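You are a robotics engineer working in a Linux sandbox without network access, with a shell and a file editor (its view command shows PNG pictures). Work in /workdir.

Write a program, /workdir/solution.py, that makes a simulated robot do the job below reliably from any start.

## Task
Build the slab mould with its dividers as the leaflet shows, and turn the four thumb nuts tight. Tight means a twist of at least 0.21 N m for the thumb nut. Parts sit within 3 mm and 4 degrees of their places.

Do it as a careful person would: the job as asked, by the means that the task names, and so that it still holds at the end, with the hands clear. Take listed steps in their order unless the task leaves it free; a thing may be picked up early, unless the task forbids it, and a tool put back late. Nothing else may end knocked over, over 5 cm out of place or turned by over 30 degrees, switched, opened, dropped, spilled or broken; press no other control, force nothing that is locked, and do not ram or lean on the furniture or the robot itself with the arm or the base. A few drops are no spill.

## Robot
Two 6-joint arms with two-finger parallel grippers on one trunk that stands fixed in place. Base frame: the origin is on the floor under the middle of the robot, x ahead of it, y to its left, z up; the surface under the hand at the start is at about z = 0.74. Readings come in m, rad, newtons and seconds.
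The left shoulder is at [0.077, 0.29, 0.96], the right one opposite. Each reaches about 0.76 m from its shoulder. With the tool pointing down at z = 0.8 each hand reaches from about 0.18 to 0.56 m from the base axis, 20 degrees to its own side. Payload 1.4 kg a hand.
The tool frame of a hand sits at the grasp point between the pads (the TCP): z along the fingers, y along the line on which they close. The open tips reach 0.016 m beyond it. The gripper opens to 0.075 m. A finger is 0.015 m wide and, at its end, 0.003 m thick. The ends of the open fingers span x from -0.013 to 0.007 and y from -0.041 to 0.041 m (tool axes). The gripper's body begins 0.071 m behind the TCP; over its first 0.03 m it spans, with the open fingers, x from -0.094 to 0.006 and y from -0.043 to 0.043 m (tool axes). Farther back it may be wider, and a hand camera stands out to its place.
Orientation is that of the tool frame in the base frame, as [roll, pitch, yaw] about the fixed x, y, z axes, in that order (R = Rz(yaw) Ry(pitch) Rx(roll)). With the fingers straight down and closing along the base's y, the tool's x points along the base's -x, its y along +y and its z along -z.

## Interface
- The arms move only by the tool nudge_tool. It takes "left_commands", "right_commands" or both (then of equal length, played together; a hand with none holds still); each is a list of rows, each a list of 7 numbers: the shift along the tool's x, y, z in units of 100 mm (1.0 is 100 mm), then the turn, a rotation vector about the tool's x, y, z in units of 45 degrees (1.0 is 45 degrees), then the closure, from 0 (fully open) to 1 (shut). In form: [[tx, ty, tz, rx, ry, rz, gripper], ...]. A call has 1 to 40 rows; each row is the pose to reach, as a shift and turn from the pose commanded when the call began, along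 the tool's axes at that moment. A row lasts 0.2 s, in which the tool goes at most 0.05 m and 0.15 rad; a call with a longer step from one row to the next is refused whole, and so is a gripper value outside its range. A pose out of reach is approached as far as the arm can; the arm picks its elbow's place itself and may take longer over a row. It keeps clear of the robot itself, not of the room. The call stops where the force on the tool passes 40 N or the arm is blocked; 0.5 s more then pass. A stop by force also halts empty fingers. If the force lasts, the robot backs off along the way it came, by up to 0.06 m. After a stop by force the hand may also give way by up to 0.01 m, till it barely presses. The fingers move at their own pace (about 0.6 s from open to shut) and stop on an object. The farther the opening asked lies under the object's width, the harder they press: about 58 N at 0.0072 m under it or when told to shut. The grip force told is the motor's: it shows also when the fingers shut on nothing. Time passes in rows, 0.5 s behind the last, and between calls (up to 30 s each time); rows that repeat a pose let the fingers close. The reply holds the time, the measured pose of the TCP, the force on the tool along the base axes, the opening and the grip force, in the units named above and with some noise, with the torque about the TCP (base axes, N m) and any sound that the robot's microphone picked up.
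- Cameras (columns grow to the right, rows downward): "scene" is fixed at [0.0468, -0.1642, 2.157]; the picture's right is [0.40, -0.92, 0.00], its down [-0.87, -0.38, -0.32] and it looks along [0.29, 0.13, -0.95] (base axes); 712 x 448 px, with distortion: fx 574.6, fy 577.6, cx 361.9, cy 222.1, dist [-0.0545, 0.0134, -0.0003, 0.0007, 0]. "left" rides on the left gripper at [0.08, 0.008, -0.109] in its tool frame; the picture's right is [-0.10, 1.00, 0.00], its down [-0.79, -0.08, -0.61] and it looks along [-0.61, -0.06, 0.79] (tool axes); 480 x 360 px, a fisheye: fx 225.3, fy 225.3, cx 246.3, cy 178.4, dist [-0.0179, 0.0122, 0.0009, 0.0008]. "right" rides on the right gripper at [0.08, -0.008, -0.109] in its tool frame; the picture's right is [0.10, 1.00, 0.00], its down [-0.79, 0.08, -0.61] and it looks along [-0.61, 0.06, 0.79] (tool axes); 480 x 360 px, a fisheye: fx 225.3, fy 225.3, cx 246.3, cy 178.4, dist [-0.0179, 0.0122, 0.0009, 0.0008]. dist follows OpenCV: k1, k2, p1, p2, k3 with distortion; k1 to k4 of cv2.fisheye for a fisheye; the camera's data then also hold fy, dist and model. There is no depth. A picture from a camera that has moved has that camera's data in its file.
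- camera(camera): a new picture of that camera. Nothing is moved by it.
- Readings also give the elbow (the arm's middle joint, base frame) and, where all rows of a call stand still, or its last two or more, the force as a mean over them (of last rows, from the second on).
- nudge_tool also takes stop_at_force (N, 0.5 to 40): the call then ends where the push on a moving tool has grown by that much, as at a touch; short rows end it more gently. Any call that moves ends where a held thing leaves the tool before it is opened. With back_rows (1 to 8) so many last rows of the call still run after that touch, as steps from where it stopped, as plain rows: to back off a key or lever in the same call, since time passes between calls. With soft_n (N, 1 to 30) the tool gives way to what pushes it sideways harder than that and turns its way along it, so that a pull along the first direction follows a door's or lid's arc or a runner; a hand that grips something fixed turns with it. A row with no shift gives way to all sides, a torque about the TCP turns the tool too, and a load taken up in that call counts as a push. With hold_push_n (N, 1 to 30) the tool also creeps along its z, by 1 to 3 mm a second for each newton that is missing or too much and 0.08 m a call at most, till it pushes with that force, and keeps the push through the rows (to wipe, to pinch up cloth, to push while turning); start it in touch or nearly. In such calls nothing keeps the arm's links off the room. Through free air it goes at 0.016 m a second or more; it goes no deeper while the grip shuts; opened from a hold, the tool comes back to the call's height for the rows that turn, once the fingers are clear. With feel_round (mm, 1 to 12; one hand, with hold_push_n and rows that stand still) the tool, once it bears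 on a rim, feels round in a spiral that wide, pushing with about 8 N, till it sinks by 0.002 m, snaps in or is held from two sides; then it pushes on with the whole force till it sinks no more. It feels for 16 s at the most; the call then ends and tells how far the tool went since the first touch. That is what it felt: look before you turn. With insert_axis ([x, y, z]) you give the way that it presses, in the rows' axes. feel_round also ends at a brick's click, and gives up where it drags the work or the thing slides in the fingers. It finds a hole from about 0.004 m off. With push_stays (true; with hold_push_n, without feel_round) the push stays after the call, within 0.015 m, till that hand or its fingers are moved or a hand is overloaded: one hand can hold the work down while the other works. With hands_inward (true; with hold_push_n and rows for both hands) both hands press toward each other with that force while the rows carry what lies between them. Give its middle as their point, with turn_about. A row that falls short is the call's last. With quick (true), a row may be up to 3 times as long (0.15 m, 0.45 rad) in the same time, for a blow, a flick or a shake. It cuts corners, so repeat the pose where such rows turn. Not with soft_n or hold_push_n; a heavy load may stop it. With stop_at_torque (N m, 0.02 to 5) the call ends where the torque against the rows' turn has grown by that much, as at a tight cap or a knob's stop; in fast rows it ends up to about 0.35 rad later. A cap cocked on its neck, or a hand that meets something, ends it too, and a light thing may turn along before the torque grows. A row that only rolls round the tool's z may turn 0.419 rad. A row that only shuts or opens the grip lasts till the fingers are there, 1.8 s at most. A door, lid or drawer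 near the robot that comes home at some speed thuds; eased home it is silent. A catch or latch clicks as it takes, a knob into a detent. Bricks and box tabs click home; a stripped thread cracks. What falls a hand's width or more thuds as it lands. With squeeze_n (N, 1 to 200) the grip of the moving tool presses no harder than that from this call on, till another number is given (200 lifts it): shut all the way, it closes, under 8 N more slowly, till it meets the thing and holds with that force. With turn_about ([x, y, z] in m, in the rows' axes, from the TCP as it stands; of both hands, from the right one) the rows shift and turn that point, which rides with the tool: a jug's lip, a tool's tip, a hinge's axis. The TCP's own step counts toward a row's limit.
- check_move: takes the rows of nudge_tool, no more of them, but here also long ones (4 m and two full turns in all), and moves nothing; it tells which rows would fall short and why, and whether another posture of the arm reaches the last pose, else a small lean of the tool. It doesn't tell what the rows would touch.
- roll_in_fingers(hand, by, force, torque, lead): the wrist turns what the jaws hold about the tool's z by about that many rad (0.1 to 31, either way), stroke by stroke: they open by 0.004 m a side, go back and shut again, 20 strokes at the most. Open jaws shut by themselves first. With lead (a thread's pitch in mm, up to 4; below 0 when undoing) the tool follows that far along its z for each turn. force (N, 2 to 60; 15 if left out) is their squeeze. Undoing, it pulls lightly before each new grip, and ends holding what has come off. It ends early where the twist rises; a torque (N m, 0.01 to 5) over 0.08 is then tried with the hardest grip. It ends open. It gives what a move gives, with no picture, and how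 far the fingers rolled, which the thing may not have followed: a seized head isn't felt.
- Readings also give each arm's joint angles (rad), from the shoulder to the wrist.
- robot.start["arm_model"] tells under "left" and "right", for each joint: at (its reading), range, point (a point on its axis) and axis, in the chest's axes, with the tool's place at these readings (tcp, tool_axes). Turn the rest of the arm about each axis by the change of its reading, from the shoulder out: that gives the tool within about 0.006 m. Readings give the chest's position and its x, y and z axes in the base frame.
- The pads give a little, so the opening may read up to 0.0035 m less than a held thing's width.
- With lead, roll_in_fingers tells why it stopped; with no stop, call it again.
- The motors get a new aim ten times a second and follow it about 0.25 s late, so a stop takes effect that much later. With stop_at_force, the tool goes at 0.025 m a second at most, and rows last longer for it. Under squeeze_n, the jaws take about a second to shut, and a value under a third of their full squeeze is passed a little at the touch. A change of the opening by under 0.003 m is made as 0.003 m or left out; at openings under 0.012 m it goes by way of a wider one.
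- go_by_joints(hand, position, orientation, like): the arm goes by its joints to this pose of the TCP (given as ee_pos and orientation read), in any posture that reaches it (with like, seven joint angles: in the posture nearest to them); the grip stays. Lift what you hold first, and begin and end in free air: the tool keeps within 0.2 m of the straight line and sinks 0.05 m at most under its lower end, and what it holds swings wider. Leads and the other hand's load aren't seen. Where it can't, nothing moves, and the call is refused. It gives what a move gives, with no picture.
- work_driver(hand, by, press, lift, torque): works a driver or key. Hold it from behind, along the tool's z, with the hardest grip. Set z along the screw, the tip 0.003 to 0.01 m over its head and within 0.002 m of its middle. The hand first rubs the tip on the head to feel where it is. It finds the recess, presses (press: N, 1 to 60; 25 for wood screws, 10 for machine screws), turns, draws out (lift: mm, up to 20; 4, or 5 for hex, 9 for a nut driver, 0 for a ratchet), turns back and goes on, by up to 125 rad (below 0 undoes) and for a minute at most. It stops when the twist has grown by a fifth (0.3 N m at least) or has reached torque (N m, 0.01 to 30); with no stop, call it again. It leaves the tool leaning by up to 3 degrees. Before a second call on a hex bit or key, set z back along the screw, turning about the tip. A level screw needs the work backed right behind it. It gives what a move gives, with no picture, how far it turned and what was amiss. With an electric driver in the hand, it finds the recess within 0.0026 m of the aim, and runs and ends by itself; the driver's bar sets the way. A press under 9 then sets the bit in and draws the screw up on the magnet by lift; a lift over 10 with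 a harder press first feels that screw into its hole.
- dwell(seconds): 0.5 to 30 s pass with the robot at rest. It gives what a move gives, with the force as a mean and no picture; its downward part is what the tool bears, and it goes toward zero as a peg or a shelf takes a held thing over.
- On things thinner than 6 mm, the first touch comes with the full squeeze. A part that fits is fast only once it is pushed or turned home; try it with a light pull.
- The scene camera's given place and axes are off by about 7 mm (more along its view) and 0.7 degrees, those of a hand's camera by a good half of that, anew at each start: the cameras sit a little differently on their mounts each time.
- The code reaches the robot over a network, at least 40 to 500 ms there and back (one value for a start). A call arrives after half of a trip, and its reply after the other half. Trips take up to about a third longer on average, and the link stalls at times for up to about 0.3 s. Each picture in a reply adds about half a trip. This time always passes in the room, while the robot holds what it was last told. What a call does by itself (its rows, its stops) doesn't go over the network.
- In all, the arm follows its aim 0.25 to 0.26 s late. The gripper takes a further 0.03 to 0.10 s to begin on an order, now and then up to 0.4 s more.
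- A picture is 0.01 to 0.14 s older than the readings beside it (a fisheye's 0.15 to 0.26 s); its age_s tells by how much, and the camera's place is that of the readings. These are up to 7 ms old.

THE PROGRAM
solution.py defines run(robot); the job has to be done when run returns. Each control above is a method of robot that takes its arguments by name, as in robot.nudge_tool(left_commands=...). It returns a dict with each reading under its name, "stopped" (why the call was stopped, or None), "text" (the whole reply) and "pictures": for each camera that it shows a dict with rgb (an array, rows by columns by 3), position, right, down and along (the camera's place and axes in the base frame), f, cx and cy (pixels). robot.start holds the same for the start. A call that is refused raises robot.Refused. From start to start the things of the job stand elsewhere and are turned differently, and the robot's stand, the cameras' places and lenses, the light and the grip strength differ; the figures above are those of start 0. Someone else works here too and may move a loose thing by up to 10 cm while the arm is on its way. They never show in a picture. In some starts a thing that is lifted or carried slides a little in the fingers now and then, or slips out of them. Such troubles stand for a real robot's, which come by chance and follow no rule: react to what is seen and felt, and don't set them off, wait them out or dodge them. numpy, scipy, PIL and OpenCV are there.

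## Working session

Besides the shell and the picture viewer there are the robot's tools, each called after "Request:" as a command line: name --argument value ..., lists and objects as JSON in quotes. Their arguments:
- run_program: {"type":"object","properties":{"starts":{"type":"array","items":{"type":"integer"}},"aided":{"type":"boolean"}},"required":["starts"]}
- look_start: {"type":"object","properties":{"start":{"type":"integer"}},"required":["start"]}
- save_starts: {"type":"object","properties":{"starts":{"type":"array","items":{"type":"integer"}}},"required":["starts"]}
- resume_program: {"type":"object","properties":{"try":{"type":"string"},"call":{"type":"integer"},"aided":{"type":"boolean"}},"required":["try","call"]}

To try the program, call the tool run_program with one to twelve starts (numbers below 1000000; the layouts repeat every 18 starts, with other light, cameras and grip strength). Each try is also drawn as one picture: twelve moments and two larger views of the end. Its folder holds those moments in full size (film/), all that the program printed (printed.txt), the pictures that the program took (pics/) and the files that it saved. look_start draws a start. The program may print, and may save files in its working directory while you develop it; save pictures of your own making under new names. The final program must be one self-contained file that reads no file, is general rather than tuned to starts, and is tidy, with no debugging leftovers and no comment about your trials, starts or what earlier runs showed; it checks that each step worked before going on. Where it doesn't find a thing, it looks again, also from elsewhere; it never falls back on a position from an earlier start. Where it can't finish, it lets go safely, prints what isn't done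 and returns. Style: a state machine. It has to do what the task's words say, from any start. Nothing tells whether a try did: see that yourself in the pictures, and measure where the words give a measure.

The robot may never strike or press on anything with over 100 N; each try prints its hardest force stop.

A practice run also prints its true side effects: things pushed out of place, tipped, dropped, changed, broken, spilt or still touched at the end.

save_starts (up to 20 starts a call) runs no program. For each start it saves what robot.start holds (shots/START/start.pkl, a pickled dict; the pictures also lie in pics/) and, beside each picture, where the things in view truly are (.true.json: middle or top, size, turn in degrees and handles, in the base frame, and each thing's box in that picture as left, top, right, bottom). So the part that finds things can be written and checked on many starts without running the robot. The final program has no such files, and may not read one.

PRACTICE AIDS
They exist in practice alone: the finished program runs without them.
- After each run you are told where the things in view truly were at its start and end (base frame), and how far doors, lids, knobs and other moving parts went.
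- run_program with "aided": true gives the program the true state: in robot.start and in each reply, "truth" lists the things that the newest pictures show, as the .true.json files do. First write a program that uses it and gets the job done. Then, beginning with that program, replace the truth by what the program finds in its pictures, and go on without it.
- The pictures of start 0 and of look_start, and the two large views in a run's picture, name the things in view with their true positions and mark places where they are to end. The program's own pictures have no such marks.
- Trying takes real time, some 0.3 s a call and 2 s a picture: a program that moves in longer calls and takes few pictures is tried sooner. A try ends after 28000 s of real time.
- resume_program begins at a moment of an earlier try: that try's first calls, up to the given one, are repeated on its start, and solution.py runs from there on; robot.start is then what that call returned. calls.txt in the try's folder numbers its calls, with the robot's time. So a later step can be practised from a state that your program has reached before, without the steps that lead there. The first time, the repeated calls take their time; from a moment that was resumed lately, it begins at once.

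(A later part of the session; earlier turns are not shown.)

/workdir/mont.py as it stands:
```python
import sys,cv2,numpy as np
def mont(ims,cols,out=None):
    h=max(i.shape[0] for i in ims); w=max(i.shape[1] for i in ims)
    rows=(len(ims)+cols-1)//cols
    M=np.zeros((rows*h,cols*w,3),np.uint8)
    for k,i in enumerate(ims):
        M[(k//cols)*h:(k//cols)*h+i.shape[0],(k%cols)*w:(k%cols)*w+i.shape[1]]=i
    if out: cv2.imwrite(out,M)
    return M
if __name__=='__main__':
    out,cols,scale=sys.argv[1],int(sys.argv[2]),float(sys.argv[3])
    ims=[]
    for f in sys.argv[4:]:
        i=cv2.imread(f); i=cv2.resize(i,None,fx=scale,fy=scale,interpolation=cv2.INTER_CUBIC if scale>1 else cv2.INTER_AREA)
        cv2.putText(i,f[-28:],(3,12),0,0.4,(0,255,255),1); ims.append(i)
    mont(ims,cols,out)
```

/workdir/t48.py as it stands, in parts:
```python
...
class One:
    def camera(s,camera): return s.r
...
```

View /workdir/v/a.png

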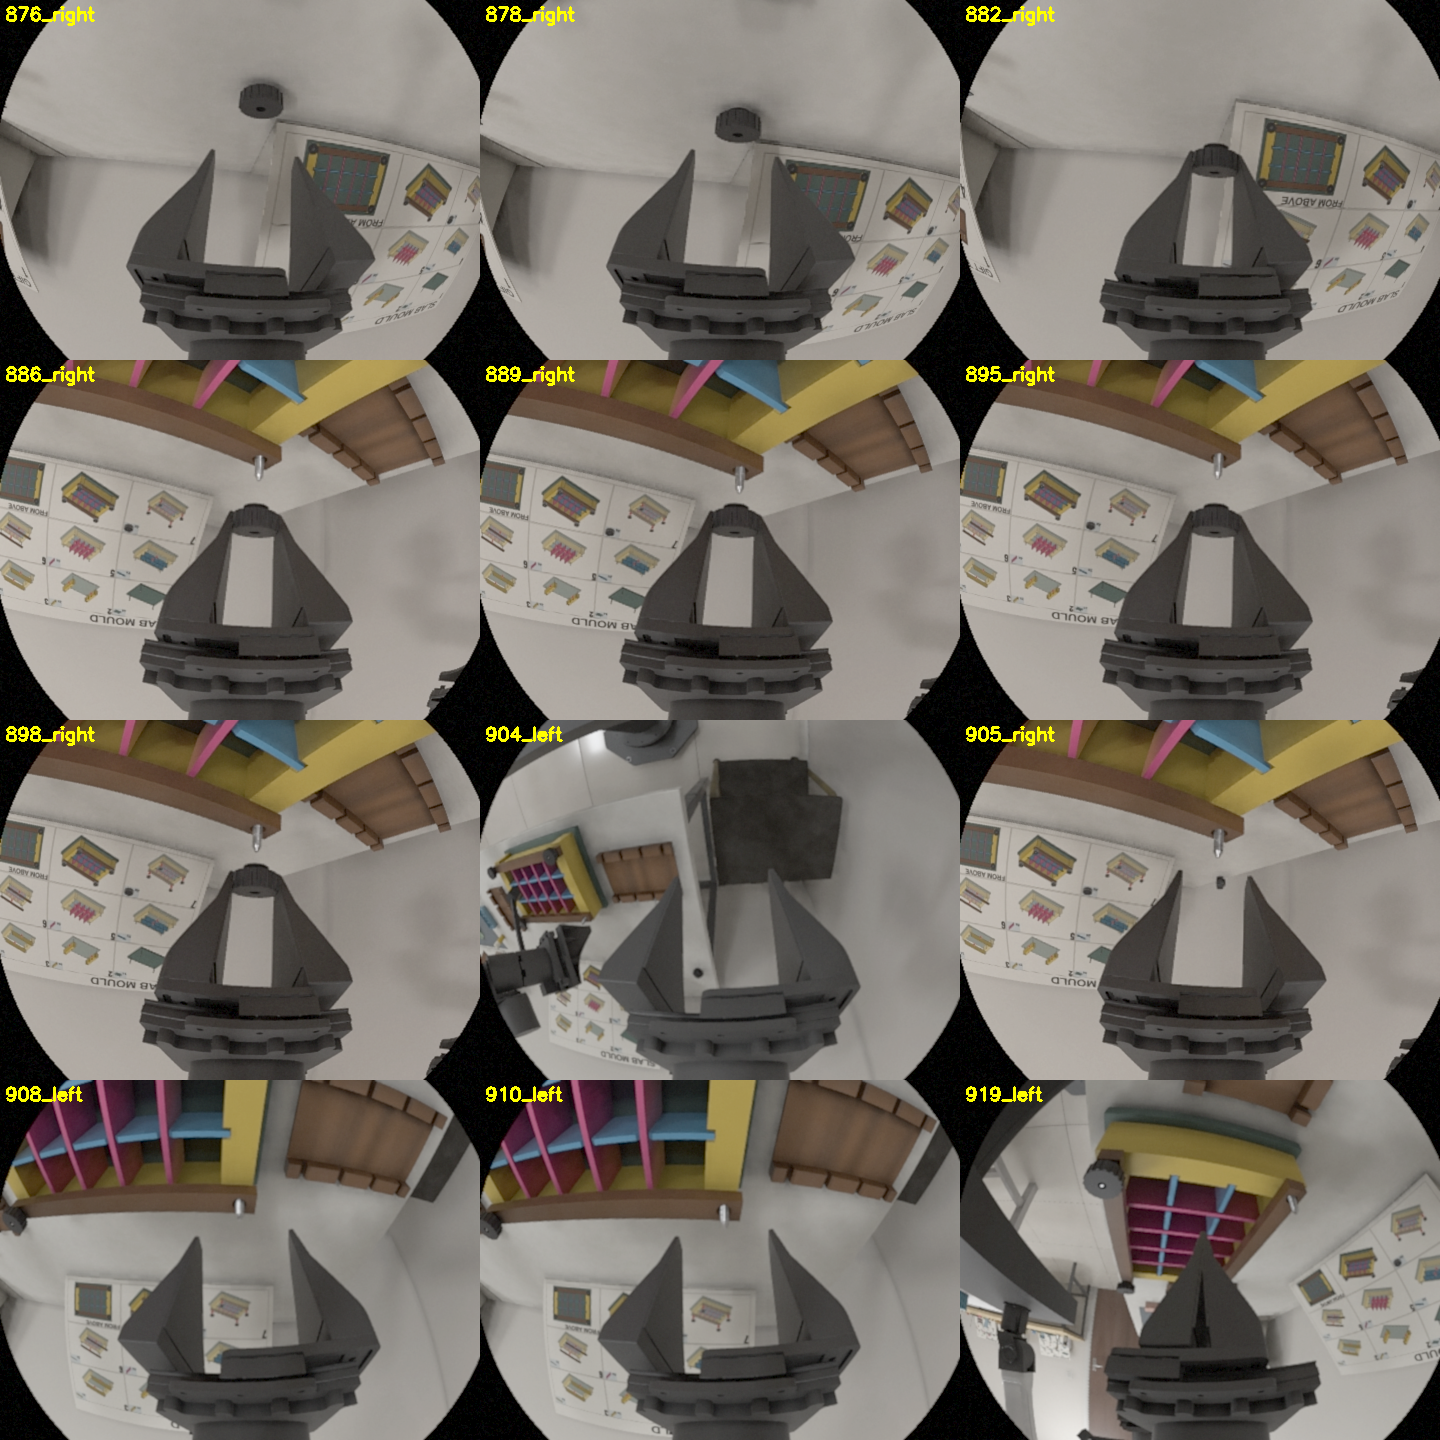

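```bash
cd /workdir && cat dev.py stub.py && grep -n "ENTRY\|THREAD_START\|NUT_SEAT\|NUT_HEAD\|STUD_TOP\|HOVER\|NUT\b" src/[a-g]_*.py | cut -c1-220
```

```text
import glob,pickle,json,sys,os,time
import numpy as np, cv2
np.set_printoptions(linewidth=200,suppress=True)
LOG=[sys.stdout]; SHOW=[False]; CALLS=[0]
def note(*a): print(f'[{CALLS[0]}]',*a,file=LOG[0],flush=True)
def show(views,fit):
    if not SHOW[0]: return
    for n,T in zip(fit.free,fit.after): n.T=T
    os.makedirs('fits',exist_ok=True); k=len(glob.glob(f'fits/{CALLS[0]:04d}*'))
    cv2.imwrite(f'fits/{CALLS[0]:04d}_{k}.jpg',mont([draw(v,fit,scale=1.5) for v in views],len(views)),[1,88])
    for n,T in zip(fit.free,fit.before): n.T=T
for _f in sorted(glob.glob('/workdir/src/*.py')):
    exec(compile(open(_f).read(),_f,'exec'),globals())
from mont import mont
def draw(view,fit=None,bodies=None,scale=2,gamma=0.7):
    im=(np.clip(view.picture.rgb/1.3,0,1)**gamma*255)[...,::-1].astype('u1').copy()
    im[view.hidden>0.5]=(im[view.hidden>0.5]*np.array([1.25,0.95,0.85])).clip(0,255).astype('u1')
    im=cv2.resize(im,None,fx=scale,fy=scale,interpolation=cv2.INTER_CUBIC)
    def dot(p,c): cv2.circle(im,tuple(np.round(((p+0.5)*scale-0.5)*8).astype(int).tolist()),5,c,-1,cv2.LINE_AA,3)
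    if fit is not None:
        for m in fit.marks:
            if m.view is not view or not len(m.points): continue
            for p,ok,b in zip(view.pixels(apply(m.body.world(),m.points)),m.agree(),m.border):
                dot(p,((0,255,0) if b else (255,255,0)) if ok else ((0,0,255) if b else (255,0,255)))
    elif bodies:
        for b in bodies:
            for p in visible_edges(view,b,bodies)[1]: dot(p,(0,0,255))
    return im
class Tap:
    """counts and records calls"""
    def __init__(s,robot,record=True): s.r=robot; s.start=robot.start; s.Refused=robot.Refused; s.record=record; s.t0=time.time(); s.f=open('replies.pkl','wb'); pickle.dump(('start',{},dict(robot.start)),s.f)
    def __getattr__(s,name):
        def call(**kw):
            r=getattr(s.r,name)(**kw); CALLS[0]+=1; pickle.dump((name,kw,dict(r)),s.f); s.f.flush()
            if name!='camera' and (r.get('stopped') or 'out of reach' in r['text'] or 'sound' in r['text'] or 'heard' in r['text']): note(name,r['text'][:260].replace('\n',' | '),'...',r['text'][-200:].replace('\n',' | '))
            return r
        return call
def records(run):
    f=open(f'/workdir/runs/{run}/replies.pkl','rb'); out=[]
    while True:
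        try: out.append(pickle.load(f))
        except EOFError: return out
class Replay:
    class Refused(Exception): pass
    def __init__(s,run,first=0): s.rec=records(run); s.start=s.rec[0][2]; s.i=first; CALLS[0]=first
    def __getattr__(s,name):
        def call(**kw):
            s.i+=1; CALLS[0]+=1
            if s.i>=len(s.rec) or s.rec[s.i][0]!=name: raise EOFError(f'replay diverged at {s.i}: {name}')
            return s.rec[s.i][2]
        return call

def save_state(job,tag=''):
    r,job.robot=job.robot,None; rep=job.reply; job.reply={k:v for k,v in dict(rep).items() if k!='pictures'}
    os.makedirs('state',exist_ok=True)
    with open(f'state/{CALLS[0]:04d}.pkl','wb') as f: _P(f).dump(job)
    job.robot=r; job.reply=rep; note('==',tag,'t',rep.get('t'))
_SH={k:v for k,v in list(globals().items()) if isinstance(v,Shape)}
class _P(pickle.Pickler):
    def persistent_id(s,o):
        if isinstance(o,Shape):
            for k,v in _SH.items():
                if v is o: return k
class _U(pickle.Unpickler):
    def persistent_load(s,k): return _SH[k]
def load_state(run,call,robot=None):
    job=_U(open(f'/workdir/runs/{run}/state/{call:04d}.pkl','rb')).load(); CALLS[0]=call
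    job.robot=robot; job.__dict__.setdefault('facing_evidence',{}); job.__dict__.setdefault('bumps',[])
    return job

SAVE=[False]; STOP=[None]
def checkpoint(job):
    if SAVE[0]: save_state(job,job.state)
    if STOP[0] and STOP[0](job): raise KeyboardInterrupt
def go(robot,resume=None,stop=None,prep=None,cls=None):
    """dev entry: resume=(run,call)"""
    LOG[0]=open('log.txt','w'); SHOW[0]=True; SAVE[0]=True; STOP[0]=stop
    if resume: job=load_state(*resume); job.robot=Tap(robot)
    else: job=(cls or Job)(Tap(robot))
    if prep: prep(job)
    try: job.work()
    except KeyboardInterrupt: pass
    return job
def blocker(job,arm,q,openings,ignore=(),laden=False,shy=False):
    """(room, limb, body) of the tightest pair"""
    q=np.atleast_2d(q); frames=arm.frames(q); out=[]
    near=np.vstack([finger_points(s,min(openings),max(openings),4) for s in (-1,1)])
    groups=[('fingers',apply(frames[:,6],near),np.interp(-near[:,2],(0,0.07),(0.0004,0.004)))]+[(sh.name,apply(frames[:,l],c),0.006) for (l,sh,_),(_,c) in zip(LIMBS,LIMB_POINTS)]
    if laden and arm.held: groups.append(('load',apply(frames[:,6],apply(arm.held.T,arm.held.shape.filling(0.012))),0))
    o=job.other(arm)
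    for name,p,m in groups:
        for b in job.things+job.obstacles+(o.standing(o.q) if shy else []):
            if b is not arm.held and b not in ignore: out.append((round(float((gaps(p,[b])-m).min())*1e3,1),name,b.shape.name))
    return min(out)

class Dropper(Job):
    """dev: lets parts fall now and then, to practise the recovery"""
    chance=0.25; plan_drop=None; last=None; drops=0
    def pick_up(s,g):
        s.plan_drop=None
        if not hasattr(s,'dice'): s.dice=np.random.default_rng(int(abs(s.base.T[0,3])*1e7)+s.__dict__.get('salt',0))
        if g.thing is not s.last and s.dice.random()<s.chance: s.plan_drop=(s.dice.choice(['rise','carry','carry']),s.dice.uniform(0.3,1))
        s.last=g.thing
        return super().pick_up(g)
    def send(s,aims,**o):
        arm=s.holder()
        if s.plan_drop and arm in aims and len(aims[arm])>3 and not o and (s.plan_drop[0]=='rise' or s.state!='pick'):
            k=max(2,int(len(aims[arm])*s.plan_drop[1])); s.plan_drop=None
            super().send({arm:aims[arm][:k]}); part=arm.held; arm.held=None
            note('DROPPING',part.shape.name,part.world()[:3,3].round(3)); s.drops+=1
            s.grip([arm],arm.span+0.012); s.send({arm:np.array([arm.aim]*3)}); s.grip([arm],0); arm.held=part
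            return super().send({arm:np.array([arm.aim]*1)})
        return super().send(aims,**o)
import sys
sys.path.insert(0,'/workdir')
from dev import *
def run(robot):
    go(robot)
src/b_shapes.py:3:PLATE, HEIGHT, STUD_TOP, BAR_HEIGHT, NUT_HEIGHT = 16, 45, 89, 12, 16
src/b_shapes.py:4:THREAD_START, NUT_SEAT = 79, 73
src/b_shapes.py:7:NUT_HEAD, NUT_WIDTH = 11 * MM * Z, 28 * MM
src/b_shapes.py:93:        shape.box(x - 3, x + 3, y - 3, y + 3, PLATE, STUD_TOP)
src/b_shapes.py:150:BASE, END_WALL, BAR, NUT = make_base(), make_end_wall(), make_bar(), make_nut()
src/b_shapes.py:154:STUD = Shape("stud", boxes=[(-3, 3, -3, 3, PLATE, STUD_TOP)])
src/b_shapes.py:166:    (NUT, [(x, y, NUT_SEAT, 0) for x, y in STUDS]))}
src/e_arm.py:320:        return support >= 0.4 or (support >= 0.25 and thing.shape is NUT and self.presence(thing, views) > 0.9)
src/f_find.py:10:NUT_ON_RIM = planar(0, 0, NUT_WIDTH / 2, np.arange(8) * np.pi / 4) @ spin(Y, np.pi / 2) @ frame(-NUT_HEAD)
src/f_find.py:61:        yaws = [0.0] if members[0][0] is NUT else np.arange(0, 180 * len(layers), 4) * DEG
src/f_find.py:108:    middles = points.reshape(-1, 3)[random.choice(np.argsort(-votes)[:150 if shape is NUT else 600], 3000)]
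src/f_find.py:138:    head = apply(T, NUT_HEAD)
src/f_find.py:140:    return frame(head, X * np.pi * (height < 0.008)) @ frame(-NUT_HEAD)
src/f_find.py:210:        if shape is NUT:
src/f_find.py:220:        if shape is NUT and abs(part.T[2, 2]) > 0.85:
src/f_find.py:264:        for shape in (LONG_RACK, SHORT_RACK, END_WALL, END_WALL, BAR, BAR, NUT, NUT, NUT, NUT):
src/g_plan.py:7:ENTRY = {END_WALL: 0.073, SIDE_WALL: 0.045, LONG_DIVIDER: 0.045, SHORT_DIVIDER: 0.045, BAR: 0.028, NUT: 0.016}
src/g_plan.py:8:HOVER = {shape: 0.085 if shape is SIDE_WALL else height + 0.02 for shape, height in ENTRY.items()}
src/g_plan.py:9:STEADY = (END_WALL, SIDE_WALL, BAR, NUT)
src/g_plan.py:24:    return NUT_WIDTH if shape is NUT else shape.size[1]
src/g_plan.py:29:    return spin(Z, np.arange(0, 360, {NUT: 20, END_WALL: 360}.get(shape, 180)) * DEG)
src/g_plan.py:45:    is_round = shape in (NUT, STUD)
src/g_plan.py:49:    tips = {NUT: 4, BAR: 2.5, STUD: 66}.get(shape, 22) * MM
src/g_plan.py:66:    if shape is NUT:
src/g_plan.py:68:        hold, span = planar(*NUT_HEAD, yaw) @ spin(Y, tilt) @ slide(Z, 0.0135) @ DOWN, np.full(len(yaw), thickness(NUT))
src/g_plan.py:169:        return self.choose_grasp(thing, self.seat_poses(thing.shape), HOVER[thing.shape])
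src/g_plan.py:174:        grasps = [[self.choose_grasp(part, seat @ turns(shape), HOVER[shape], extra=3 * norm((seat - part.world())[:3, 3]))
src/g_plan.py:205:                                  self.ease(arm, seats[:, None] @ hold, HOVER[thing.shape]).max(0)).max(1) for arm in self.arms], 0)
src/g_plan.py:239:        onward = self.ease(taker, seats[:, None] @ holds.hold[some], HOVER[part.shape]).max(0)
src/g_plan.py:277:        return [nut for nut in self.loose(NUT) if nut not in self.left_lying and self.restlessness < 3]
src/g_plan.py:360:            footing = planar(*apply(nut.T, NUT.middle)[:2], TABLE, np.arctan2(y, x) + aside - np.pi / 2)
src/g_plan.py:373:                   * (9 if part.shape is NUT else 1) + ((along - 0.65) / 0.24) ** 2)
src/g_plan.py:375:        for (footing, end, swing), arm in itertools.product((self.pulls if part.shape is NUT else self.swings)(part), self.arms):
src/g_plan.py:390:            poses = frame(nut.T[:3, 3] * [1, 1, 0]) @ pinch(yaws, 0.0, (NUT_SEAT + 6.5) * MM, tilt)
src/g_plan.py:393:            good[good] = self.room(arm, q[good], (thickness(NUT), NUT_OPENING), [nut], laden=False, shy=False) > 0
```

```bash
cd /workdir && cat src/e_arm.py
```

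```text
# ---------------------------------------------------------------- the robot among the things

# An arm's errors: its root, its joints' zeros, their sag per N m, its tool, and what changes with posture.
SLACK = sigma(0.8, 0.2)
ARM_DOUBT = np.concatenate([sigma(4, 0.6), np.full(6, 2.5 * DEG), np.array([0, 0.3, 0.3, 1, 1, 0]) * DEG,
                            sigma(2.5, 0.7), SLACK])
STRIDE, TURN_STRIDE = 0.04, 0.12
GUARD_FORCE = 16
FURNITURE = [Node(frame(), shape=Shape("furniture", boxes=[box])) for box in (
    (-500, 1500, -1500, 1500, 0, TABLE / MM), (-300, 160, -420, 420, 0, 890), (-300, 70, -70, 70, 0, 1500))]


def read_pose(reply, hand):
    return frame(reply[hand + "_ee_pos"], Rotation.from_euler("xyz", reply[hand + "_orientation"]).as_rotvec())


class Arm(Node):
    """As a node, an arm is the true pose of its tool. Postures are joint angles as the motors read them."""

    def __init__(self, hand, reply):
        super().__init__(frame())
        self.hand, self.side = hand, SIDES[hand]
        self.root = frame((0.06, 0.3 * self.side, 0.96))
        self.errors = np.zeros((5, 6))
        self.aim = read_pose(reply, hand)
        self.mount = inv(self.aim) @ Picture(reply["pictures"][hand]).given
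        self.camera = Node(self.mount, self)
        self.lens = Picture(reply["pictures"][hand])
        self.white, self.opening, self.held, self.span = None, WIDEST, None, 0.0
        self.width = reply[hand + "_gripper_width"]
        self.stand(self.aim)

    def stand(self, read):
        self.q = backward(self.root, read)
        self.T = self.frames(self.q)[6]

    def frames(self, q, errors=None):
        root, zero, sag, tool, slack = self.errors if errors is None else errors
        frames = forward(self.root @ untwist(root), q + zero + sag * gravity_load(q))
        frames[..., 6, :, :] = frames[..., 6, :, :] @ untwist(tool) @ untwist(slack)
        return frames

    def posture(self, T):
        root, zero, sag, tool, slack = self.errors
        q = backward(self.root @ untwist(root), T @ inv(untwist(tool) @ untwist(slack))) - zero
        return q - sag * gravity_load(q - sag * gravity_load(q - sag * gravity_load(q)))

    def aimed(self):
        """The posture that the arm was last told to take."""
        return backward(self.root, self.aim)

    def lag(self):
        """From where the tool is to where it was told to be."""
        return self.frames(self.aimed())[6, :3, 3] - self.T[:3, 3]

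    def has_lost(self):
        return self.held is not None and self.width < self.span / 2

    def cloud(self, postures):
        return np.vstack([apply(limb.T, limb.shape.filling(0.04)) for q in postures for limb in self.standing(q)])

    def standing(self, q):
        """The arm's limbs and load as they would be at a posture."""
        frames = self.frames(q)
        load = [Node(frames[6] @ self.held.T, shape=self.held.shape)] if self.held else []
        fingers = Node(frames[6], shape=finger_shape(round(self.width / MM)))
        return [Node(frames[link], shape=shape) for link, shape, _ in LIMBS] + [fingers] + load

    def sensitivity(self):
        tools = np.array([self.frames(self.q, self.errors + step)[6] for step in np.eye(30).reshape(30, 5, 6) * 1e-6])
        return twist(inv(self.frames(self.q)[6]) @ tools).T / 1e-6

    def correct(self, change, fitted=None):
        self.errors = self.errors + change.reshape(5, 6)
        if fitted is not None:
            self.errors[4] = twist(untwist(self.errors[4]) @ inv(self.frames(self.q)[6]) @ fitted)
        self.T = self.frames(self.q)[6]

    def pieces(self, for_own_camera):
        """Convex clouds of points that cover what of the arm may get into a picture."""
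        fingers = [finger_points(side, self.width, self.width) for side in (-1, 1)]
        pieces = [apply(self.T, points[half]) for points in fingers
                  for half in (points[:, 2] > -0.014, points[:, 2] < -0.013)]
        frames = self.frames(self.q)
        return pieces + [apply(frames[link], points) for link, points in (LIMB_POINTS[1:2] if for_own_camera else LIMB_POINTS)]


def gaps(points, bodies, far=0.06):
    """The distance from each point to the nearest of the bodies."""
    flat = points.reshape(-1, 3)
    gap = np.full(len(flat), far)
    for body in bodies:
        shape, local = body.shape, apply(inv(body.world()), flat)
        near = np.flatnonzero(np.all((local > shape.low - far) & (local < shape.high + far), 1))
        gap[near] = np.minimum(gap[near], box_gap(local[near, None], shape.boxes[:, 0], shape.boxes[:, 1]).min(1))
    return gap.reshape(points.shape[:-1])


class Station:
    """Moves the arms, takes pictures and keeps track of where everything is."""

    def __init__(self, robot):
        self.robot, self.reply, self.belief = robot, robot.start, Belief()
        self.arms = [Arm(hand, robot.start) for hand in SIDES]
        self.things, self.obstacles, self.missing = [], list(FURNITURE), []
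        self.random = np.random.default_rng(0)
        self.scene = Node(Picture(robot.start["pictures"]["scene"]).given)
        self.belief.loosen(self.scene, sigma((8, 8, 15), 0.8))
        for arm in self.arms:
            self.belief.loosen(arm, ARM_DOUBT)
            self.belief.loosen(arm.camera, sigma(3.5, 0.4))

    def other(self, arm):
        return self.arms[arm is self.arms[0]]

    def holder(self):
        return next((arm for arm in self.arms if arm.held), None)

    def family(self, thing):
        return [node for node in self.things if thing in node.chain()]

    # ------------------------------------------------------------ moving

    def take(self, reply):
        self.reply = reply
        for arm in self.arms:
            read = read_pose(reply, arm.hand)
            keep = np.exp(-norm(backward(arm.root, read) - arm.q) / 0.7)
            noise = np.r_[np.zeros(24), SLACK * np.sqrt(1 - keep ** 2)]
            self.belief.loosen(arm, noise, np.r_[np.ones(24), np.full(6, keep)])
            arm.errors[4] *= keep
            arm.stand(read)
            arm.width = reply[arm.hand + "_gripper_width"]

    def send(self, aims, **options):
        """Plays one row for each of the arms' aims; returns why it was cut short, if it was."""
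        rows = {}
        for arm, poses in aims.items():
            steps = twist(inv(arm.aim) @ poses) * np.repeat([10, 4 / np.pi], 3)
            rows[arm.hand + "_commands"] = [step + [1 - arm.opening / WIDEST] for step in steps.tolist()]
        reply = self.robot.nudge_tool(**rows, **options)
        self.take(reply)
        cut = reply["stopped"] or ("out of reach" in reply["text"] and "out of reach")
        for arm, poses in aims.items():
            arm.aim = read_pose(reply, arm.hand) if cut else poses[-1]
        for arm in self.arms:
            if arm.has_lost():
                raise Trouble(f"the {arm.held.shape.name} has slipped out of the {arm.hand} hand")
        if cut and "the other arm" in reply["text"]:
            raise Trouble("the arms are in each other's way")
        return cut

    def follow(self, paths, stride=STRIDE, turn=TURN_STRIDE, rest=1, **options):
        """Takes each arm through its postures, gently starting and ending, at most a stride and a turn in each row."""
        paths = {arm: np.vstack([arm.aimed(), q]) for arm, q in paths.items()}
        effort, joint_stride = 1e-9, np.maximum(2.5 * stride, 0.05)
        for arm, q in paths.items():
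            poses = forward(arm.root, q)[:, 6]
            steps = twist(inv(poses[:-1]) @ poses[1:])
            effort = np.maximum(effort, np.max([norm(steps[:, :3]) / stride, norm(steps[:, 3:]) / turn,
                                                np.abs(np.diff(q[:, :5], axis=0)).max(1) / joint_stride], 0))
        effort, run_up = np.r_[0, np.cumsum(effort)], np.ceil(np.max(stride) / 0.0125)
        for count in itertools.count(1):
            pace = np.minimum(np.minimum(np.arange(1, count + 1), np.arange(count, 0, -1)) / run_up, 1)
            if pace.sum() >= effort[-1]:
                break
        stops = np.cumsum(np.r_[pace, np.zeros(rest)]) * effort[-1] / pace.sum()
        aims = {arm: forward(arm.root, np.stack([np.interp(stops, effort, joint) for joint in q.T], 1))[:, 6]
                for arm, q in paths.items()}
        for first in range(0, len(stops), 40):
            cut = self.send({arm: poses[first:first + 40] for arm, poses in aims.items()}, **options)
            if cut and any(name.startswith("stop_at") for name in options):
                return cut
            if cut:
                raise Trouble(f"a move was cut short: {cut}")
        return None

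    def line(self, arm, *poses):
        """Aims that take the tool along straight lines, with allowance for how far it trails them."""
        corners = [arm.T, *poses]
        q = arm.posture(np.concatenate([between(A, B, np.linspace(0.1, 1, 10)) for A, B in zip(corners, poses)]))
        if leeway(q[-1]) < -0.04:
            raise Trouble("a pose is out of reach")
        return within_limits(within_limits(q) + (arm.aimed() - arm.q) * (norm(arm.lag()) < 0.03))

    def straight(self, arm, *poses, stride=0.02, **options):
        return self.follow({arm: self.line(arm, *poses)}, stride, **options)

    def settle(self, arm, T, tolerance=0.7 * MM, tries=3):
        """Moves on until the tool and its load are this near the pose; returns whether its way was free."""
        points = apply(arm.held.T, arm.held.shape.filling(1)) if arm.held else 0.03 * np.eye(3)
        for _ in range(tries):
            miss = apply(arm.T, points) - apply(T, points)
            note("    miss", (miss.mean(0) / MM).round(1), (np.abs(miss).max(0) / MM).round(1), ((arm.aimed() - arm.q) * 1e3).round())  #dbg
            if norm(miss * [1, 1, 0.5]).max() < tolerance:
                break
            if self.straight(arm, T, stride=0.01, rest=0, stop_at_force=GUARD_FORCE):
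                return False
        return True

    def grip(self, arms, opening, squeeze=200):
        for arm in arms:
            arm.opening = opening
        self.send({arm: arm.aim[None] for arm in arms}, squeeze_n=squeeze)

    def relax(self, arms):
        """Takes the strain out of arms that have pushed or pulled."""
        self.follow({arm: arm.q[None] for arm in arms}, rest=0)

    def room(self, arm, q, openings, ignore=(), laden=True, shy=True):
        """For each posture, how much room the arm and its load have beyond a safe margin."""
        frames = arm.frames(q)
        near = np.vstack([finger_points(side, min(openings), max(openings), 4) for side in (-1, 1)])
        margin = np.interp(-near[:, 2], (0, 0.07), (0.0004, 0.004))
        if arm.held and laden:
            near = np.vstack([near, apply(arm.held.T, arm.held.shape.filling(0.012))])
        points = np.concatenate([apply(frames[..., 6, :, :], near)] + [
            apply(frames[..., link, :, :], cloud) for link, cloud in LIMB_POINTS], -2)
        margin = np.r_[margin, np.zeros(len(near) - len(margin)), np.full(points.shape[-2] - len(near), 0.006)]
        bodies = [body for body in self.things + self.obstacles if body is not arm.held and body not in ignore]
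        room = (gaps(points, bodies) - margin).min(-1)
        other = self.other(arm)
        return np.minimum(room, gaps(points, other.standing(other.q)).min(-1) - 0.02) if shy else room

    def route(self, arm, start, goal):
        """Postures from start to goal, with the arm raised on the way as far as it takes, and the room at each."""
        share = np.linspace(0, 1, 25)
        progress, hump = share ** 2 * (3 - 2 * share), np.sin(np.pi * share) ** 0.8
        best = (-np.inf, None)
        for rise, fold in ((0, 0), (0.1, 0), (0.2, 0.05), (0.3, 0.15), (0.45, 0.35), (0.7, 0.8)):
            q = start + np.outer(progress, goal - start) + np.outer(hump, [0, -rise, fold, 0.7 * (rise - fold), 0, 0])
            q[1:-1] = within_limits(q[1:-1])
            room = self.room(arm, q, (arm.width, max(arm.width, arm.opening)))
            needed = np.minimum(np.minimum(room[0] + 0.03 * progress, room[-1] + 0.03 * progress[::-1]) + 0.006 * hump ** 3, 0.008)
            wanted = np.minimum(np.minimum(room[0] + 0.12 * share, room[-1] + 0.12 * share[::-1]), 0.032)
            worth = np.min(room - wanted) - 0.01 * rise
            if room[-1] > -0.003 and np.all(room > needed - 0.0015) and worth > best[0]:
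                best = (worth, (q, room))
            if room[-1] < -0.003 or best[0] > -0.01 * rise - 0.002:
                break
        return best[1]

    def detour(self, arm, goal):
        """Two routes to the goal, by way of the arm's home or of some posture near either end; or none."""
        ends = np.array([arm.aimed(), goal] * 40)
        stops = np.vstack([self.home(arm), within_limits(ends + self.random.normal(0, 0.25, ends.shape))])
        for stop in stops[self.room(arm, stops, [WIDEST]) > 0.02][:20]:
            last = self.route(arm, stop, goal)
            first = last and self.route(arm, arm.aimed(), stop)
            if first:
                return [first, last]
        return []

    def home(self, arm):
        return arm.posture(planar(0.32, 0.33 * arm.side, 0.99, 0) @ DOWN)

    def make_way(self, arm, *poses):
        """Sends the other arm home if this one would come near it at any of the tool poses."""
        other = self.other(arm)
        if gaps(arm.cloud(arm.posture(np.array(poses))), other.standing(other.q)).min() < 0.055:
            self.travel(other, self.home(other))

    def rise(self, arm, height, way=Z):
        """Goes straight up, or another way, as far as the arm reaches."""
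        poses = slide(way, np.linspace(0, height, 12)) @ arm.T
        spare = leeway(arm.posture(poses))
        self.straight(arm, poses[np.sum(np.cumprod(spare[1:] > min(spare[0], 0) - 0.02))])

    def travel(self, arm, goal, right_of_way=True):
        """Goes through free air, slowly where there is little room; the other arm makes way if it has to."""
        if norm(goal - arm.aimed()) < 0.005:
            return
        direct, other = self.route(arm, arm.aimed(), goal), self.other(arm)
        if not direct and right_of_way:
            with contextlib.suppress(Trouble):
                self.travel(other, self.home(other), False)
            direct = self.route(arm, arm.aimed(), goal)
        legs = [direct] if direct else self.detour(arm, goal)
        if not legs:
            raise Trouble(f"the {arm.hand} arm has no free way")
        for q, room in legs:
            self.follow({arm: q}, np.clip(0.008 + np.convolve(room, np.ones(3) / 3, "same"), 0.012, STRIDE))
        # The aim is known only by adding up steps; in free air the reading shows how far it has strayed.
        arm.aim = between(arm.aim, read_pose(self.reply, arm.hand), 0.2)

    # ------------------------------------------------------------ looking

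    def gauge_camera(self, arm, picture):
        """Finds how the camera sits on the gripper from where it sees the fingers."""
        view = View(picture, arm.camera)
        fingers = [Node(slide(Y, side * arm.width / 2), arm, FINGER_EDGES[side]) for side in (-1, 1)]
        fit = self.belief.fit([(view, finger) for finger in fingers], [], reaches=(16, 12, 8, 5, 3, 2.5))
        note("fingers", arm.hand, round(fit.support(*fingers), 2), (twist(inv(arm.mount) @ fit.after[-1]) / sigma(1, 1)).round(2))  #dbg
        if fit.support(*fingers) > 0.5:
            self.belief.absorb(fit)

    def photograph(self, arm=None, gauge=False):
        """A view from the arm's camera, or from the scene camera."""
        name = arm.hand if arm else "scene"
        picture = Picture(self.robot.camera(camera=name)["pictures"][name], arm.white if arm else None)
        if arm and arm.white is None:
            arm.white = picture.white
        if gauge:
            self.gauge_camera(arm, picture)
        pieces = [piece for each in self.arms for piece in each.pieces(each is arm)]
        return View(picture, arm.camera if arm else self.scene, pieces)

    def presence(self, thing, views):
        """How far the views show the thing's colour where it should be, from 0 to 1; 1 if they show too little."""
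        points, likes = apply(thing.world(), thing.shape.core), []
        for view in views:
            pixels = view.pixels(points)
            seen = first_hit(view.camera.world()[:3, 3], points, self.things)[1] == self.things.index(thing)
            likes += list(sample(view.picture.looks(thing.shape.colour), pixels[seen & view.clear(pixels)]))
        return np.mean(likes) if len(likes) > len(points) / 3 else 1.0

    def confirmed(self, thing, fit, views):
        """Whether enough of the thing's outline was found; a black nut loses much of its own in its shadow."""
        support = fit.support(thing)
        return support >= 0.4 or (support >= 0.25 and thing.shape is NUT and self.presence(thing, views) > 0.9)

    def observe(self, views, within=0.45, skip=(), reaches=NEAR_SEARCH):
        """Updates all that the views show and returns it; things that are not where they were are noted as missing."""
        pairs = [(view, thing) for view in views for thing in self.things
                 if thing not in skip and norm(thing.world()[:3, 3] - view.camera.world()[:3, 3]) < within
                 and view.clear(view.pixels(apply(thing.world(), thing.shape.points[::7]))).any()]
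        while pairs:
            fit = self.belief.fit(pairs, self.things, reaches=reaches)
            if fit.support(*fit.found) < 0.5 and reaches is NEAR_SEARCH:
                note("  relocalising", round(fit.support(*fit.found), 2))  #dbg
                reaches = WIDE_SEARCH
                for arm in {view.camera.parent for view in views} - {None}:
                    self.belief.loosen(arm, np.r_[np.zeros(24), 5 * SLACK])
                continue
            note("fit", round(fit.surprise, 1), " ".join(f"{t.shape.name[:5]}:{fit.support(t):.2f}/{n}" for t, n in fit.expected.items() if n and (fit.support(t) < 0.8 or t.parent in self.arms)))  #dbg
            show(views, fit)  #dbg
            poor = [thing for thing, count in fit.expected.items() if count >= 12 and not self.confirmed(thing, fit, views)]
            if not poor:
                self.belief.absorb(fit)
                seen = [thing for thing, count in fit.found.items() if count >= 6]
                self.missing = [thing for thing in self.missing if not any(thing in node.chain() for node in seen)]
                return seen
            note("  poor", [(t.shape.name, round(float(self.presence(t, views)), 2)) for t in poor])  #dbg
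            self.missing += [thing for thing in poor if thing not in self.missing and thing.is_loose()
                             and self.presence(thing, views) < 0.45]
            pairs = [pair for pair in pairs if pair[1] not in poor]
        return []

    def look(self, *arms, **options):
        return self.observe([self.photograph(arm) for arm in arms], **options)
```

```bash
cd /workdir && sed -n 1,300p src/g_plan.py
```

```text
# ---------------------------------------------------------------- choosing grasps, places and viewpoints

LIFT = 0.042
HAND_OVER_LIFT = 0.07
LEEWAY = 0.05
# How high over its seat a part meets the rest of the mould, and how high it is brought in.
ENTRY = {END_WALL: 0.073, SIDE_WALL: 0.045, LONG_DIVIDER: 0.045, SHORT_DIVIDER: 0.045, BAR: 0.028, NUT: 0.016}
HOVER = {shape: 0.085 if shape is SIDE_WALL else height + 0.02 for shape, height in ENTRY.items()}
STEADY = (END_WALL, SIDE_WALL, BAR, NUT)
NUT_OPENING = 0.056
RACK_SHIFT, RACK_TURN = 0.042, 24.5 * DEG

# In the thing's frame: the tool as the open hand reaches for it and once the pads have squared it up, and the
# way from which the hand comes. The span is the thing's width between the pads.
Hold = collections.namedtuple("Hold", "awkward reach hold way span opening")
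Grasp = collections.namedtuple("Grasp", Hold._fields + ("cost", "arm", "thing", "place"))


def cost_of(grasp):
    return grasp.cost if grasp else 40


def thickness(shape):
    return NUT_WIDTH if shape is NUT else shape.size[1]


def turns(shape):
    """The turns about the upright that leave a part the same."""
    return spin(Z, np.arange(0, 360, {NUT: 20, END_WALL: 360}.get(shape, 180)) * DEG)


def pinch(yaw, along, tips, tilt):
    """Tool poses that straddle a long thing, with the fingertips at a height."""
    height = tips + 0.016 * np.cos(tilt) + 0.0055 * np.abs(np.sin(tilt))
    return planar(0, 0, height, yaw) @ slide(X, along - 0.006 * np.sin(tilt)) @ spin(Y, -tilt) @ DOWN


def awkwardness(along, tilt):
    return (along / 0.04) ** 2 + ((tilt - 5 * DEG) / (30 * DEG)) ** 2


@functools.cache
def upright_holds(shape):
    """Ways to take a thing from its top."""
    is_round = shape in (NUT, STUD)
    yaw, along, tilt, lean = grid(np.arange(0, 360, 20 if is_round else 180) * DEG,
                                  [0.0] if is_round else np.linspace(-1, 1, 21) * (shape.high[0] - 0.014),
                                  np.arange(-25, 51, 5) * DEG, np.arange(-40, 41, 8) * DEG if shape is END_WALL else [0.0])
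    tips = {NUT: 4, BAR: 2.5, STUD: 66}.get(shape, 22) * MM
    hold, span = pinch(yaw, along, tips, tilt), np.full(len(yaw), thickness(shape))
    reach = slide(Z, tips + 0.011) @ spin(X, lean) @ slide(Z, -tips - 0.011) @ hold
    return Hold(awkwardness(along, tilt) + np.abs(lean) / (6 * DEG), reach, hold, np.tile(Z, (len(yaw), 1)), span,
                span + 0.022 + 0.025 * np.abs(np.sin(lean)))


def end_holds(shape):
    """Ways to take a thing from its top that leave room for the other hand."""
    holds = upright_holds(shape)
    reach = apply(holds.hold, [-0.02, 0, -0.08])[:, 0]
    return holds._replace(awkward=holds.awkward / 4 + 3 - 30 * np.minimum(np.abs(reach), 0.1))


@functools.cache
def any_holds(shape):
    """Ways to take a part from any side."""
    if shape is NUT:
        yaw, tilt = grid(np.arange(0, 360, 15) * DEG, np.arange(0, 360, 15) * DEG)
        hold, span = planar(*NUT_HEAD, yaw) @ spin(Y, tilt) @ slide(Z, 0.0135) @ DOWN, np.full(len(yaw), thickness(NUT))
        return Hold(np.sin(tilt) ** 2, hold, hold, -hold[:, :3, 2], span, span + 0.022)
    alongs = np.array([0, -10, 10, -36, 36, -44, 44, -80, 80]) * MM
    quarter, yaw, along, tilt, depth = grid(np.arange(4), [0, np.pi], alongs[np.abs(alongs) < shape.high[0] - 0.014],
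                                            np.arange(-20, 51, 10) * DEG, np.array([3.3, 7, 11, 20]) * MM)
    side, span = frame(shape.middle) @ spin(X, quarter * np.pi / 2), shape.size[1 + quarter % 2]
    hold = side @ pinch(yaw, along, shape.size[2 - quarter % 2] / 2 - depth, tilt)
    return Hold(awkwardness(along, tilt) + 4 - 200 * depth, hold, hold, side[:, :3, 2], span, span + 0.022)


@contextlib.contextmanager
def supposing(node, T):
    before, node.T = node.T, T
    try:
        yield
    finally:
        node.T = before


class Planner(Finder):
    """Chooses how to hold things, where to put them and from where to look at them."""

    def __init__(self, robot):
        super().__init__(robot)
        self.restlessness, self.left_lying, self.bumps = 0.0, [], []

    def loose(self, shape):
        """The parts of a kind that are not on the base, the nearest first."""
        parts = [thing for thing in self.things if thing.shape is shape and thing.parent is not self.base]
        return sorted(parts, key=lambda thing: thing.world()[0, 3])

    def stands(self, thing):
        return thing.T[2, 3] < TABLE + 0.003 and tilt_of(thing.T) < 5 * DEG

    def ease(self, arm, poses, lift=LIFT, way=Z):
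        """The leeway at tool poses and on the way to them."""
        return np.minimum(leeway(arm.posture(poses)), leeway(arm.posture(slide(way, lift) @ poses)))

    def elbow_room(self, arm, pose, openings, ignore, lift=LIFT, way=Z, astray=0.0):
        """The least room that the hand has as it comes to the pose and shuts, if it goes so far astray."""
        poses = slide(way, np.linspace(0, lift, 3)) @ pose
        if astray:
            poses = np.concatenate([slide(axis, astray) @ poses[:2] for axis in (X, -X, Y, -Y)])
        return self.room(arm, arm.posture(poses), openings, ignore, laden=False, shy=False).min()

    def clearance(self, thing, poses, ignore=()):
        """How far the thing, with what it carries, would stand from all else at each of the poses."""
        family = self.family(thing)
        points = np.vstack([apply(inv(thing.world()) @ node.world(), node.shape.filling(0.015)) for node in family])
        others = [body for body in self.things + self.obstacles[1:] if body not in family and body not in ignore]
        return gaps(apply(poses, points), others).min(-1)

    # ------------------------------------------------------------ grasps

    def choose_grasp(self, thing, places, lift=LIFT, arms=None, extra=0.0, holds=upright_holds):
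        """The handiest grasp that takes the thing to one of the places, or None; each place may cost extra."""
        holds, T = holds(thing.shape), thing.world()
        ways, options = holds.way @ T[:3, :3].T, []
        for arm in arms or self.arms:
            start = self.ease(arm, T @ holds.reach, LIFT, ways)
            some = np.flatnonzero((start > LEEWAY) & (ways[:, 2] > 0.4))
            some = some[np.argsort(holds.awkward[some])[:max(40000 // len(places), 200)]]
            if len(some):
                ease = np.minimum(start[some], self.ease(arm, places[:, None] @ holds.hold[some], lift))
                cost = holds.awkward[some] + 4 * (1 - ways[some, 2]) + 0.25 / np.clip(ease, LEEWAY, 0.8) + np.reshape(extra, (-1, 1))
                cost += self.random.uniform(0, self.restlessness, len(some))
                for bump in self.bumps:
                    cost += 6 * ramp(norm(twist(inv(bump) @ T @ holds.reach[some]) / sigma(20, 20)), 1, 0)
                cost[ease < LEEWAY] = np.inf
                options += [(cost[p, g], arm, some[g], p) for g in range(len(some))
                            for p in np.argsort(cost[:, g])[:8] if cost[p, g] < np.inf]
        ignore = [thing, self.base] if thing.shape is STUD else [thing]

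        @functools.cache
        def can_take(arm, g, astray):
            return self.elbow_room(arm, T @ holds.reach[g], (holds.span[g], holds.opening[g]), ignore, LIFT, ways[g], astray) > 0

        @functools.cache
        def can_place(arm, g, p, astray):
            return self.elbow_room(arm, places[p] @ holds.hold[g], holds.span[g] + np.array([0, 0.013]), ignore, lift, Z, astray) > 0

        @functools.cache
        def hidden(arm, g):
            eye = (slide(ways[g], LIFT) @ T @ holds.reach[g] @ arm.camera.T)[:3, 3]
            return np.mean(first_hit(eye, apply(T, thing.shape.core), [body for body in self.things if body not in ignore])[0] < 1)

        best = None
        for cost, arm, g, p in sorted(options, key=lambda option: option[0]):
            if best and cost > best.cost or can_take.cache_info().misses + can_place.cache_info().misses > (120 if best else 700):
                break
            if can_take(arm, g, 0) and can_place(arm, g, p, 0):
                cost += 2.5 * (not can_take(arm, g, 0.004)) + 1.5 * (not can_place(arm, g, p, 0.002))
                cost += 4 * ramp(hidden(arm, g), 0.2, 0.7)
                if not best or cost < best.cost:
                    best = Grasp(*(values[g] for values in holds), cost, arm, thing, places[p])
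        return best

    def seat_poses(self, shape):
        return np.concatenate([self.base.world() @ seat @ turns(shape) for seat in self.empty_seats(shape)])

    def grasp_for_seat(self, thing):
        return self.choose_grasp(thing, self.seat_poses(thing.shape), HOVER[thing.shape])

    def pair_off(self, parts):
        """Shares the empty seats out among parts of one kind; returns a grasp for each, or None where there is none."""
        shape = parts[0].shape
        grasps = [[self.choose_grasp(part, seat @ turns(shape), HOVER[shape], extra=3 * norm((seat - part.world())[:3, 3]))
                   for seat in self.base.world() @ self.empty_seats(shape)] for part in parts]
        pairs = linear_sum_assignment([[cost_of(grasp) ** 2 for grasp in row] for row in grasps])
        return [grasps[part][seat] for part, seat in zip(*pairs)]

    def choose_place(self, arm, places, lift=LIFT, favourite=None):
        """The handiest of the places for the part that the arm holds, or None."""
        tools = places @ inv(arm.held.T)
        ease, openings = self.ease(arm, tools, lift), (arm.span, arm.span + 0.008)
        liking = ease + (0 if favourite is None else norm((places - favourite)[:, :3, 3]) < 0.01)
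        return next((places[i] for i in np.argsort(-liking)[:40]
                     if ease[i] > 0 and self.elbow_room(arm, tools[i], openings, [], lift) > -0.002), None)

    def spots(self, thing, margin):
        """Poses at which the thing could stand free on the table or, if it is an end wall, on the base's plate."""
        low, high = self.patch
        x, y, yaw = self.random.uniform((*low, -np.pi), (*high, np.pi), (8000, 3)).T
        poses = planar(x, y, TABLE, yaw)
        feet = apply(poses, thing.shape.filling(1))
        on_table = np.all((feet[..., :2] > low) & (feet[..., :2] < high), (1, 2))
        on_plate = np.all(np.abs(apply(inv(self.base.world()), feet)[..., :2]) < BASE.high[:2], (1, 2)) & (thing.shape is END_WALL)
        poses[:, 2, 3] += on_plate * PLATE * MM
        poses, on_plate = poses[on_table], on_plate[on_table]
        return poses[self.clearance(thing, raised(poses, on_plate * 1.1 * margin)) > margin]

    def grasp_for_regrasp(self, thing):
        """A grasp that sets the thing down where it can be taken afresh for a seat."""
        holds, spots = upright_holds(thing.shape), self.spots(thing, 0.02)
        hold = holds.hold[holds.awkward < 0.5]
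        seats = self.seat_poses(thing.shape)
        ease = np.max([np.minimum(self.ease(arm, spots[:, None] @ hold),
                                  self.ease(arm, seats[:, None] @ hold, HOVER[thing.shape]).max(0)).max(1) for arm in self.arms], 0)
        spots = spots[ease > 0.12][:100]
        while len(spots):
            grasp = self.choose_grasp(thing, spots, extra=2 * norm(spots[:, :3, 3] - thing.world()[:3, 3]))
            if grasp is None:
                break
            with supposing(thing, grasp.place):
                onward = self.grasp_for_seat(thing)
            if cost_of(onward) < 4:
                return grasp
            spots = spots[norm(twist(inv(grasp.place) @ spots) * [20, 20, 20, 1, 1, 1]) > 0.7]
        return None

    def grasp_for_hand_over(self, thing):
        """A grasp that just lifts the thing, however it lies."""
        lifted = raised(thing.world(), 0.06)[None]
        options = [self.choose_grasp(thing, lifted, 0.01, holds=holds) for holds in (end_holds, any_holds)]
        return min(options, key=cost_of)

    def choose_hand_over(self, giver, seats):
        """A grasp by which the other hand takes the held part by its top, with the part's place in the air, or None."""
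        part, taker, holds = giver.held, self.other(giver), upright_holds(giver.held.shape)
        some = np.flatnonzero((holds.awkward < 6) & (holds.opening == holds.opening.min()))
        hand = np.vstack([finger_points(side, holds.span[0], holds.opening.min()) for side in (-1, 1)]
                         + [points for _, points in LIMB_POINTS[:len(HAND)]])
        gap = gaps(apply(part.world() @ holds.hold[some], hand), giver.standing(giver.q)[:-1]).min(1)
        some, gap = some[gap > 0.004], gap[gap > 0.004]
        x, y, z, yaw, pitch, roll = self.random.uniform((0.28, -0.15, 0.9, -np.pi, -0.5, -2), (0.45, 0.15, 1.0, np.pi, 0.5, 2), (20000, 6)).T
        places = planar(x, y, z, yaw) @ spin(Y, pitch) @ spin(X, roll)
        giving = self.ease(giver, places @ inv(part.T), 0.05, -(places @ inv(part.T))[:, :3, 2])
        places, giving = places[giving > 0.15][:400], giving[giving > 0.15][:400]
        if not len(some) or not len(places):
            return None
        ease = np.minimum(self.ease(taker, places[:, None] @ holds.hold[some], HAND_OVER_LIFT, places[:, None, :3, 2]), giving[:, None])
        onward = self.ease(taker, seats[:, None] @ holds.hold[some], HOVER[part.shape]).max(0)
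        cost = holds.awkward[some] + 0.04 / np.minimum(gap, 0.025) + 0.6 / np.clip(ease, 0.01, 0.5) + 0.3 / np.clip(onward, 0.03, 0.3)
        for p, g in zip(*np.unravel_index(np.argsort(cost, None)[:150], cost.shape)):
            q = giver.posture(places[p] @ inv(part.T))
            way = taker.posture(places[p] @ slide(Z, np.array([0, HAND_OVER_LIFT])) @ holds.hold[some[g]])
            rooms = [self.room(arm, postures, [WIDEST], [part], shy=False).min() for arm, postures in ((giver, q), (taker, way))]
            apart = min(gaps(taker.cloud(way), giver.standing(q)[len(HAND):len(LIMBS)]).min(),
                        gaps(giver.cloud([q]), taker.standing(way[0])[len(HAND):len(LIMBS)]).min())
            if ease[p, g] > 0.1 and min(rooms) > 0.02 and apart > 0.02:
                return Grasp(*(values[some[g]] for values in holds), cost[p, g], taker, part, places[p])
        return None

    # ------------------------------------------------------------ bringing things within reach

    def base_goal(self):
        """Where the base has to stand for both arms to reach all of the mould, or None if it stands well."""
        def strain(poses):
            studs = apply(poses, np.pad(STUDS, ((0, 0), (0, 1))) * MM)
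            far = np.array([norm((studs - arm.root[:3, 3])[..., :2]) for arm in self.arms])
            return np.maximum(far.min(0).max(-1), 0.47) + 0.25 * np.maximum(far.max((0, -1)), 0.62)

        T = self.base.world()
        x, y, turn = grid(np.arange(-0.16, 0.001, 0.005), np.arange(-0.08, 0.081, 0.01), np.linspace(0, 1, 3))
        goals = planar(T[0, 3] + x, T[1, 3] + y, TABLE, yaw_of(T) - turn * wrap(yaw_of(T) - np.pi / 2, np.pi))
        goals = goals[apply(goals, BASE.filling(1))[..., 0].min(1) > self.patch[0][0] - 0.018]
        cost = strain(goals) + 0.1 * norm(goals[:, :3, 3] - T[:3, 3])
        for rack in self.things:
            if rack.shape in RACK_LOADS and self.load_ease(rack, rack.T[None])[0] < LEEWAY:
                drawn = [Node(slide(X, -RACK_SHIFT) @ node.world(), shape=node.shape) for node in self.family(rack)]
                cost += np.maximum(0.016 - gaps(apply(goals, BASE.filling(0.015)), drawn).min(1), 0) * 2
        for i in np.argsort(cost):
            if cost[i] > strain(T) - 0.012:
                break
            if self.way_is_free(self.base, goals[i]):
                return goals[i]
        return None

    def movable_nuts(self):
        return [nut for nut in self.loose(NUT) if nut not in self.left_lying and self.restlessness < 3]

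    def way_is_free(self, thing, goal):
        """Whether the thing can slide to the goal without meeting anything that cannot be put aside."""
        room = self.clearance(thing, between(thing.world(), goal, np.linspace(0, 1, 7)), self.movable_nuts())
        return room.min() > min(room[0] - 0.002, 0.012) and room[-1] > 0.014

    def load_ease(self, rack, poses):
        """The leeway in reaching for the farthest part of the rack, at each of its poses."""
        least = [np.full(len(poses), 0.3)]
        for part in self.members(rack):
            holds = upright_holds(part.shape)
            tools = (poses @ part.T)[:, None] @ holds.reach[holds.awkward < 3][::3]
            least.append(np.max([self.ease(arm, tools).max(1) for arm in self.arms], 0))
        return np.min(least, 0)

    def rack_goal(self, rack):
        """A place near by from which all of the rack's load can be taken to the mould, or None if it stands well."""
        def bother(pose):
            with supposing(rack, pose):
                kinds = [list(kind) for _, kind in itertools.groupby(parts, lambda part: part.shape)]
                return max(cost_of(grasp) for kind in kinds for grasp in self.pair_off(kind)) - 15 * self.load_ease(rack, pose[None])[0]

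        T, parts, first = rack.world(), self.members(rack), self.first_places[rack]
```

```bash
cd /workdir && cat > solution.py <<'E'
def run(robot):
    s=robot.start
    print(s['text'])
    for cam in ('right','left','scene'):
        r=robot.camera(camera=cam)
        for t in r.get('truth',[]):
            if 'nut' in str(t) or 'base' in str(t): print(cam,t)
E
```

```text
(no output)
```

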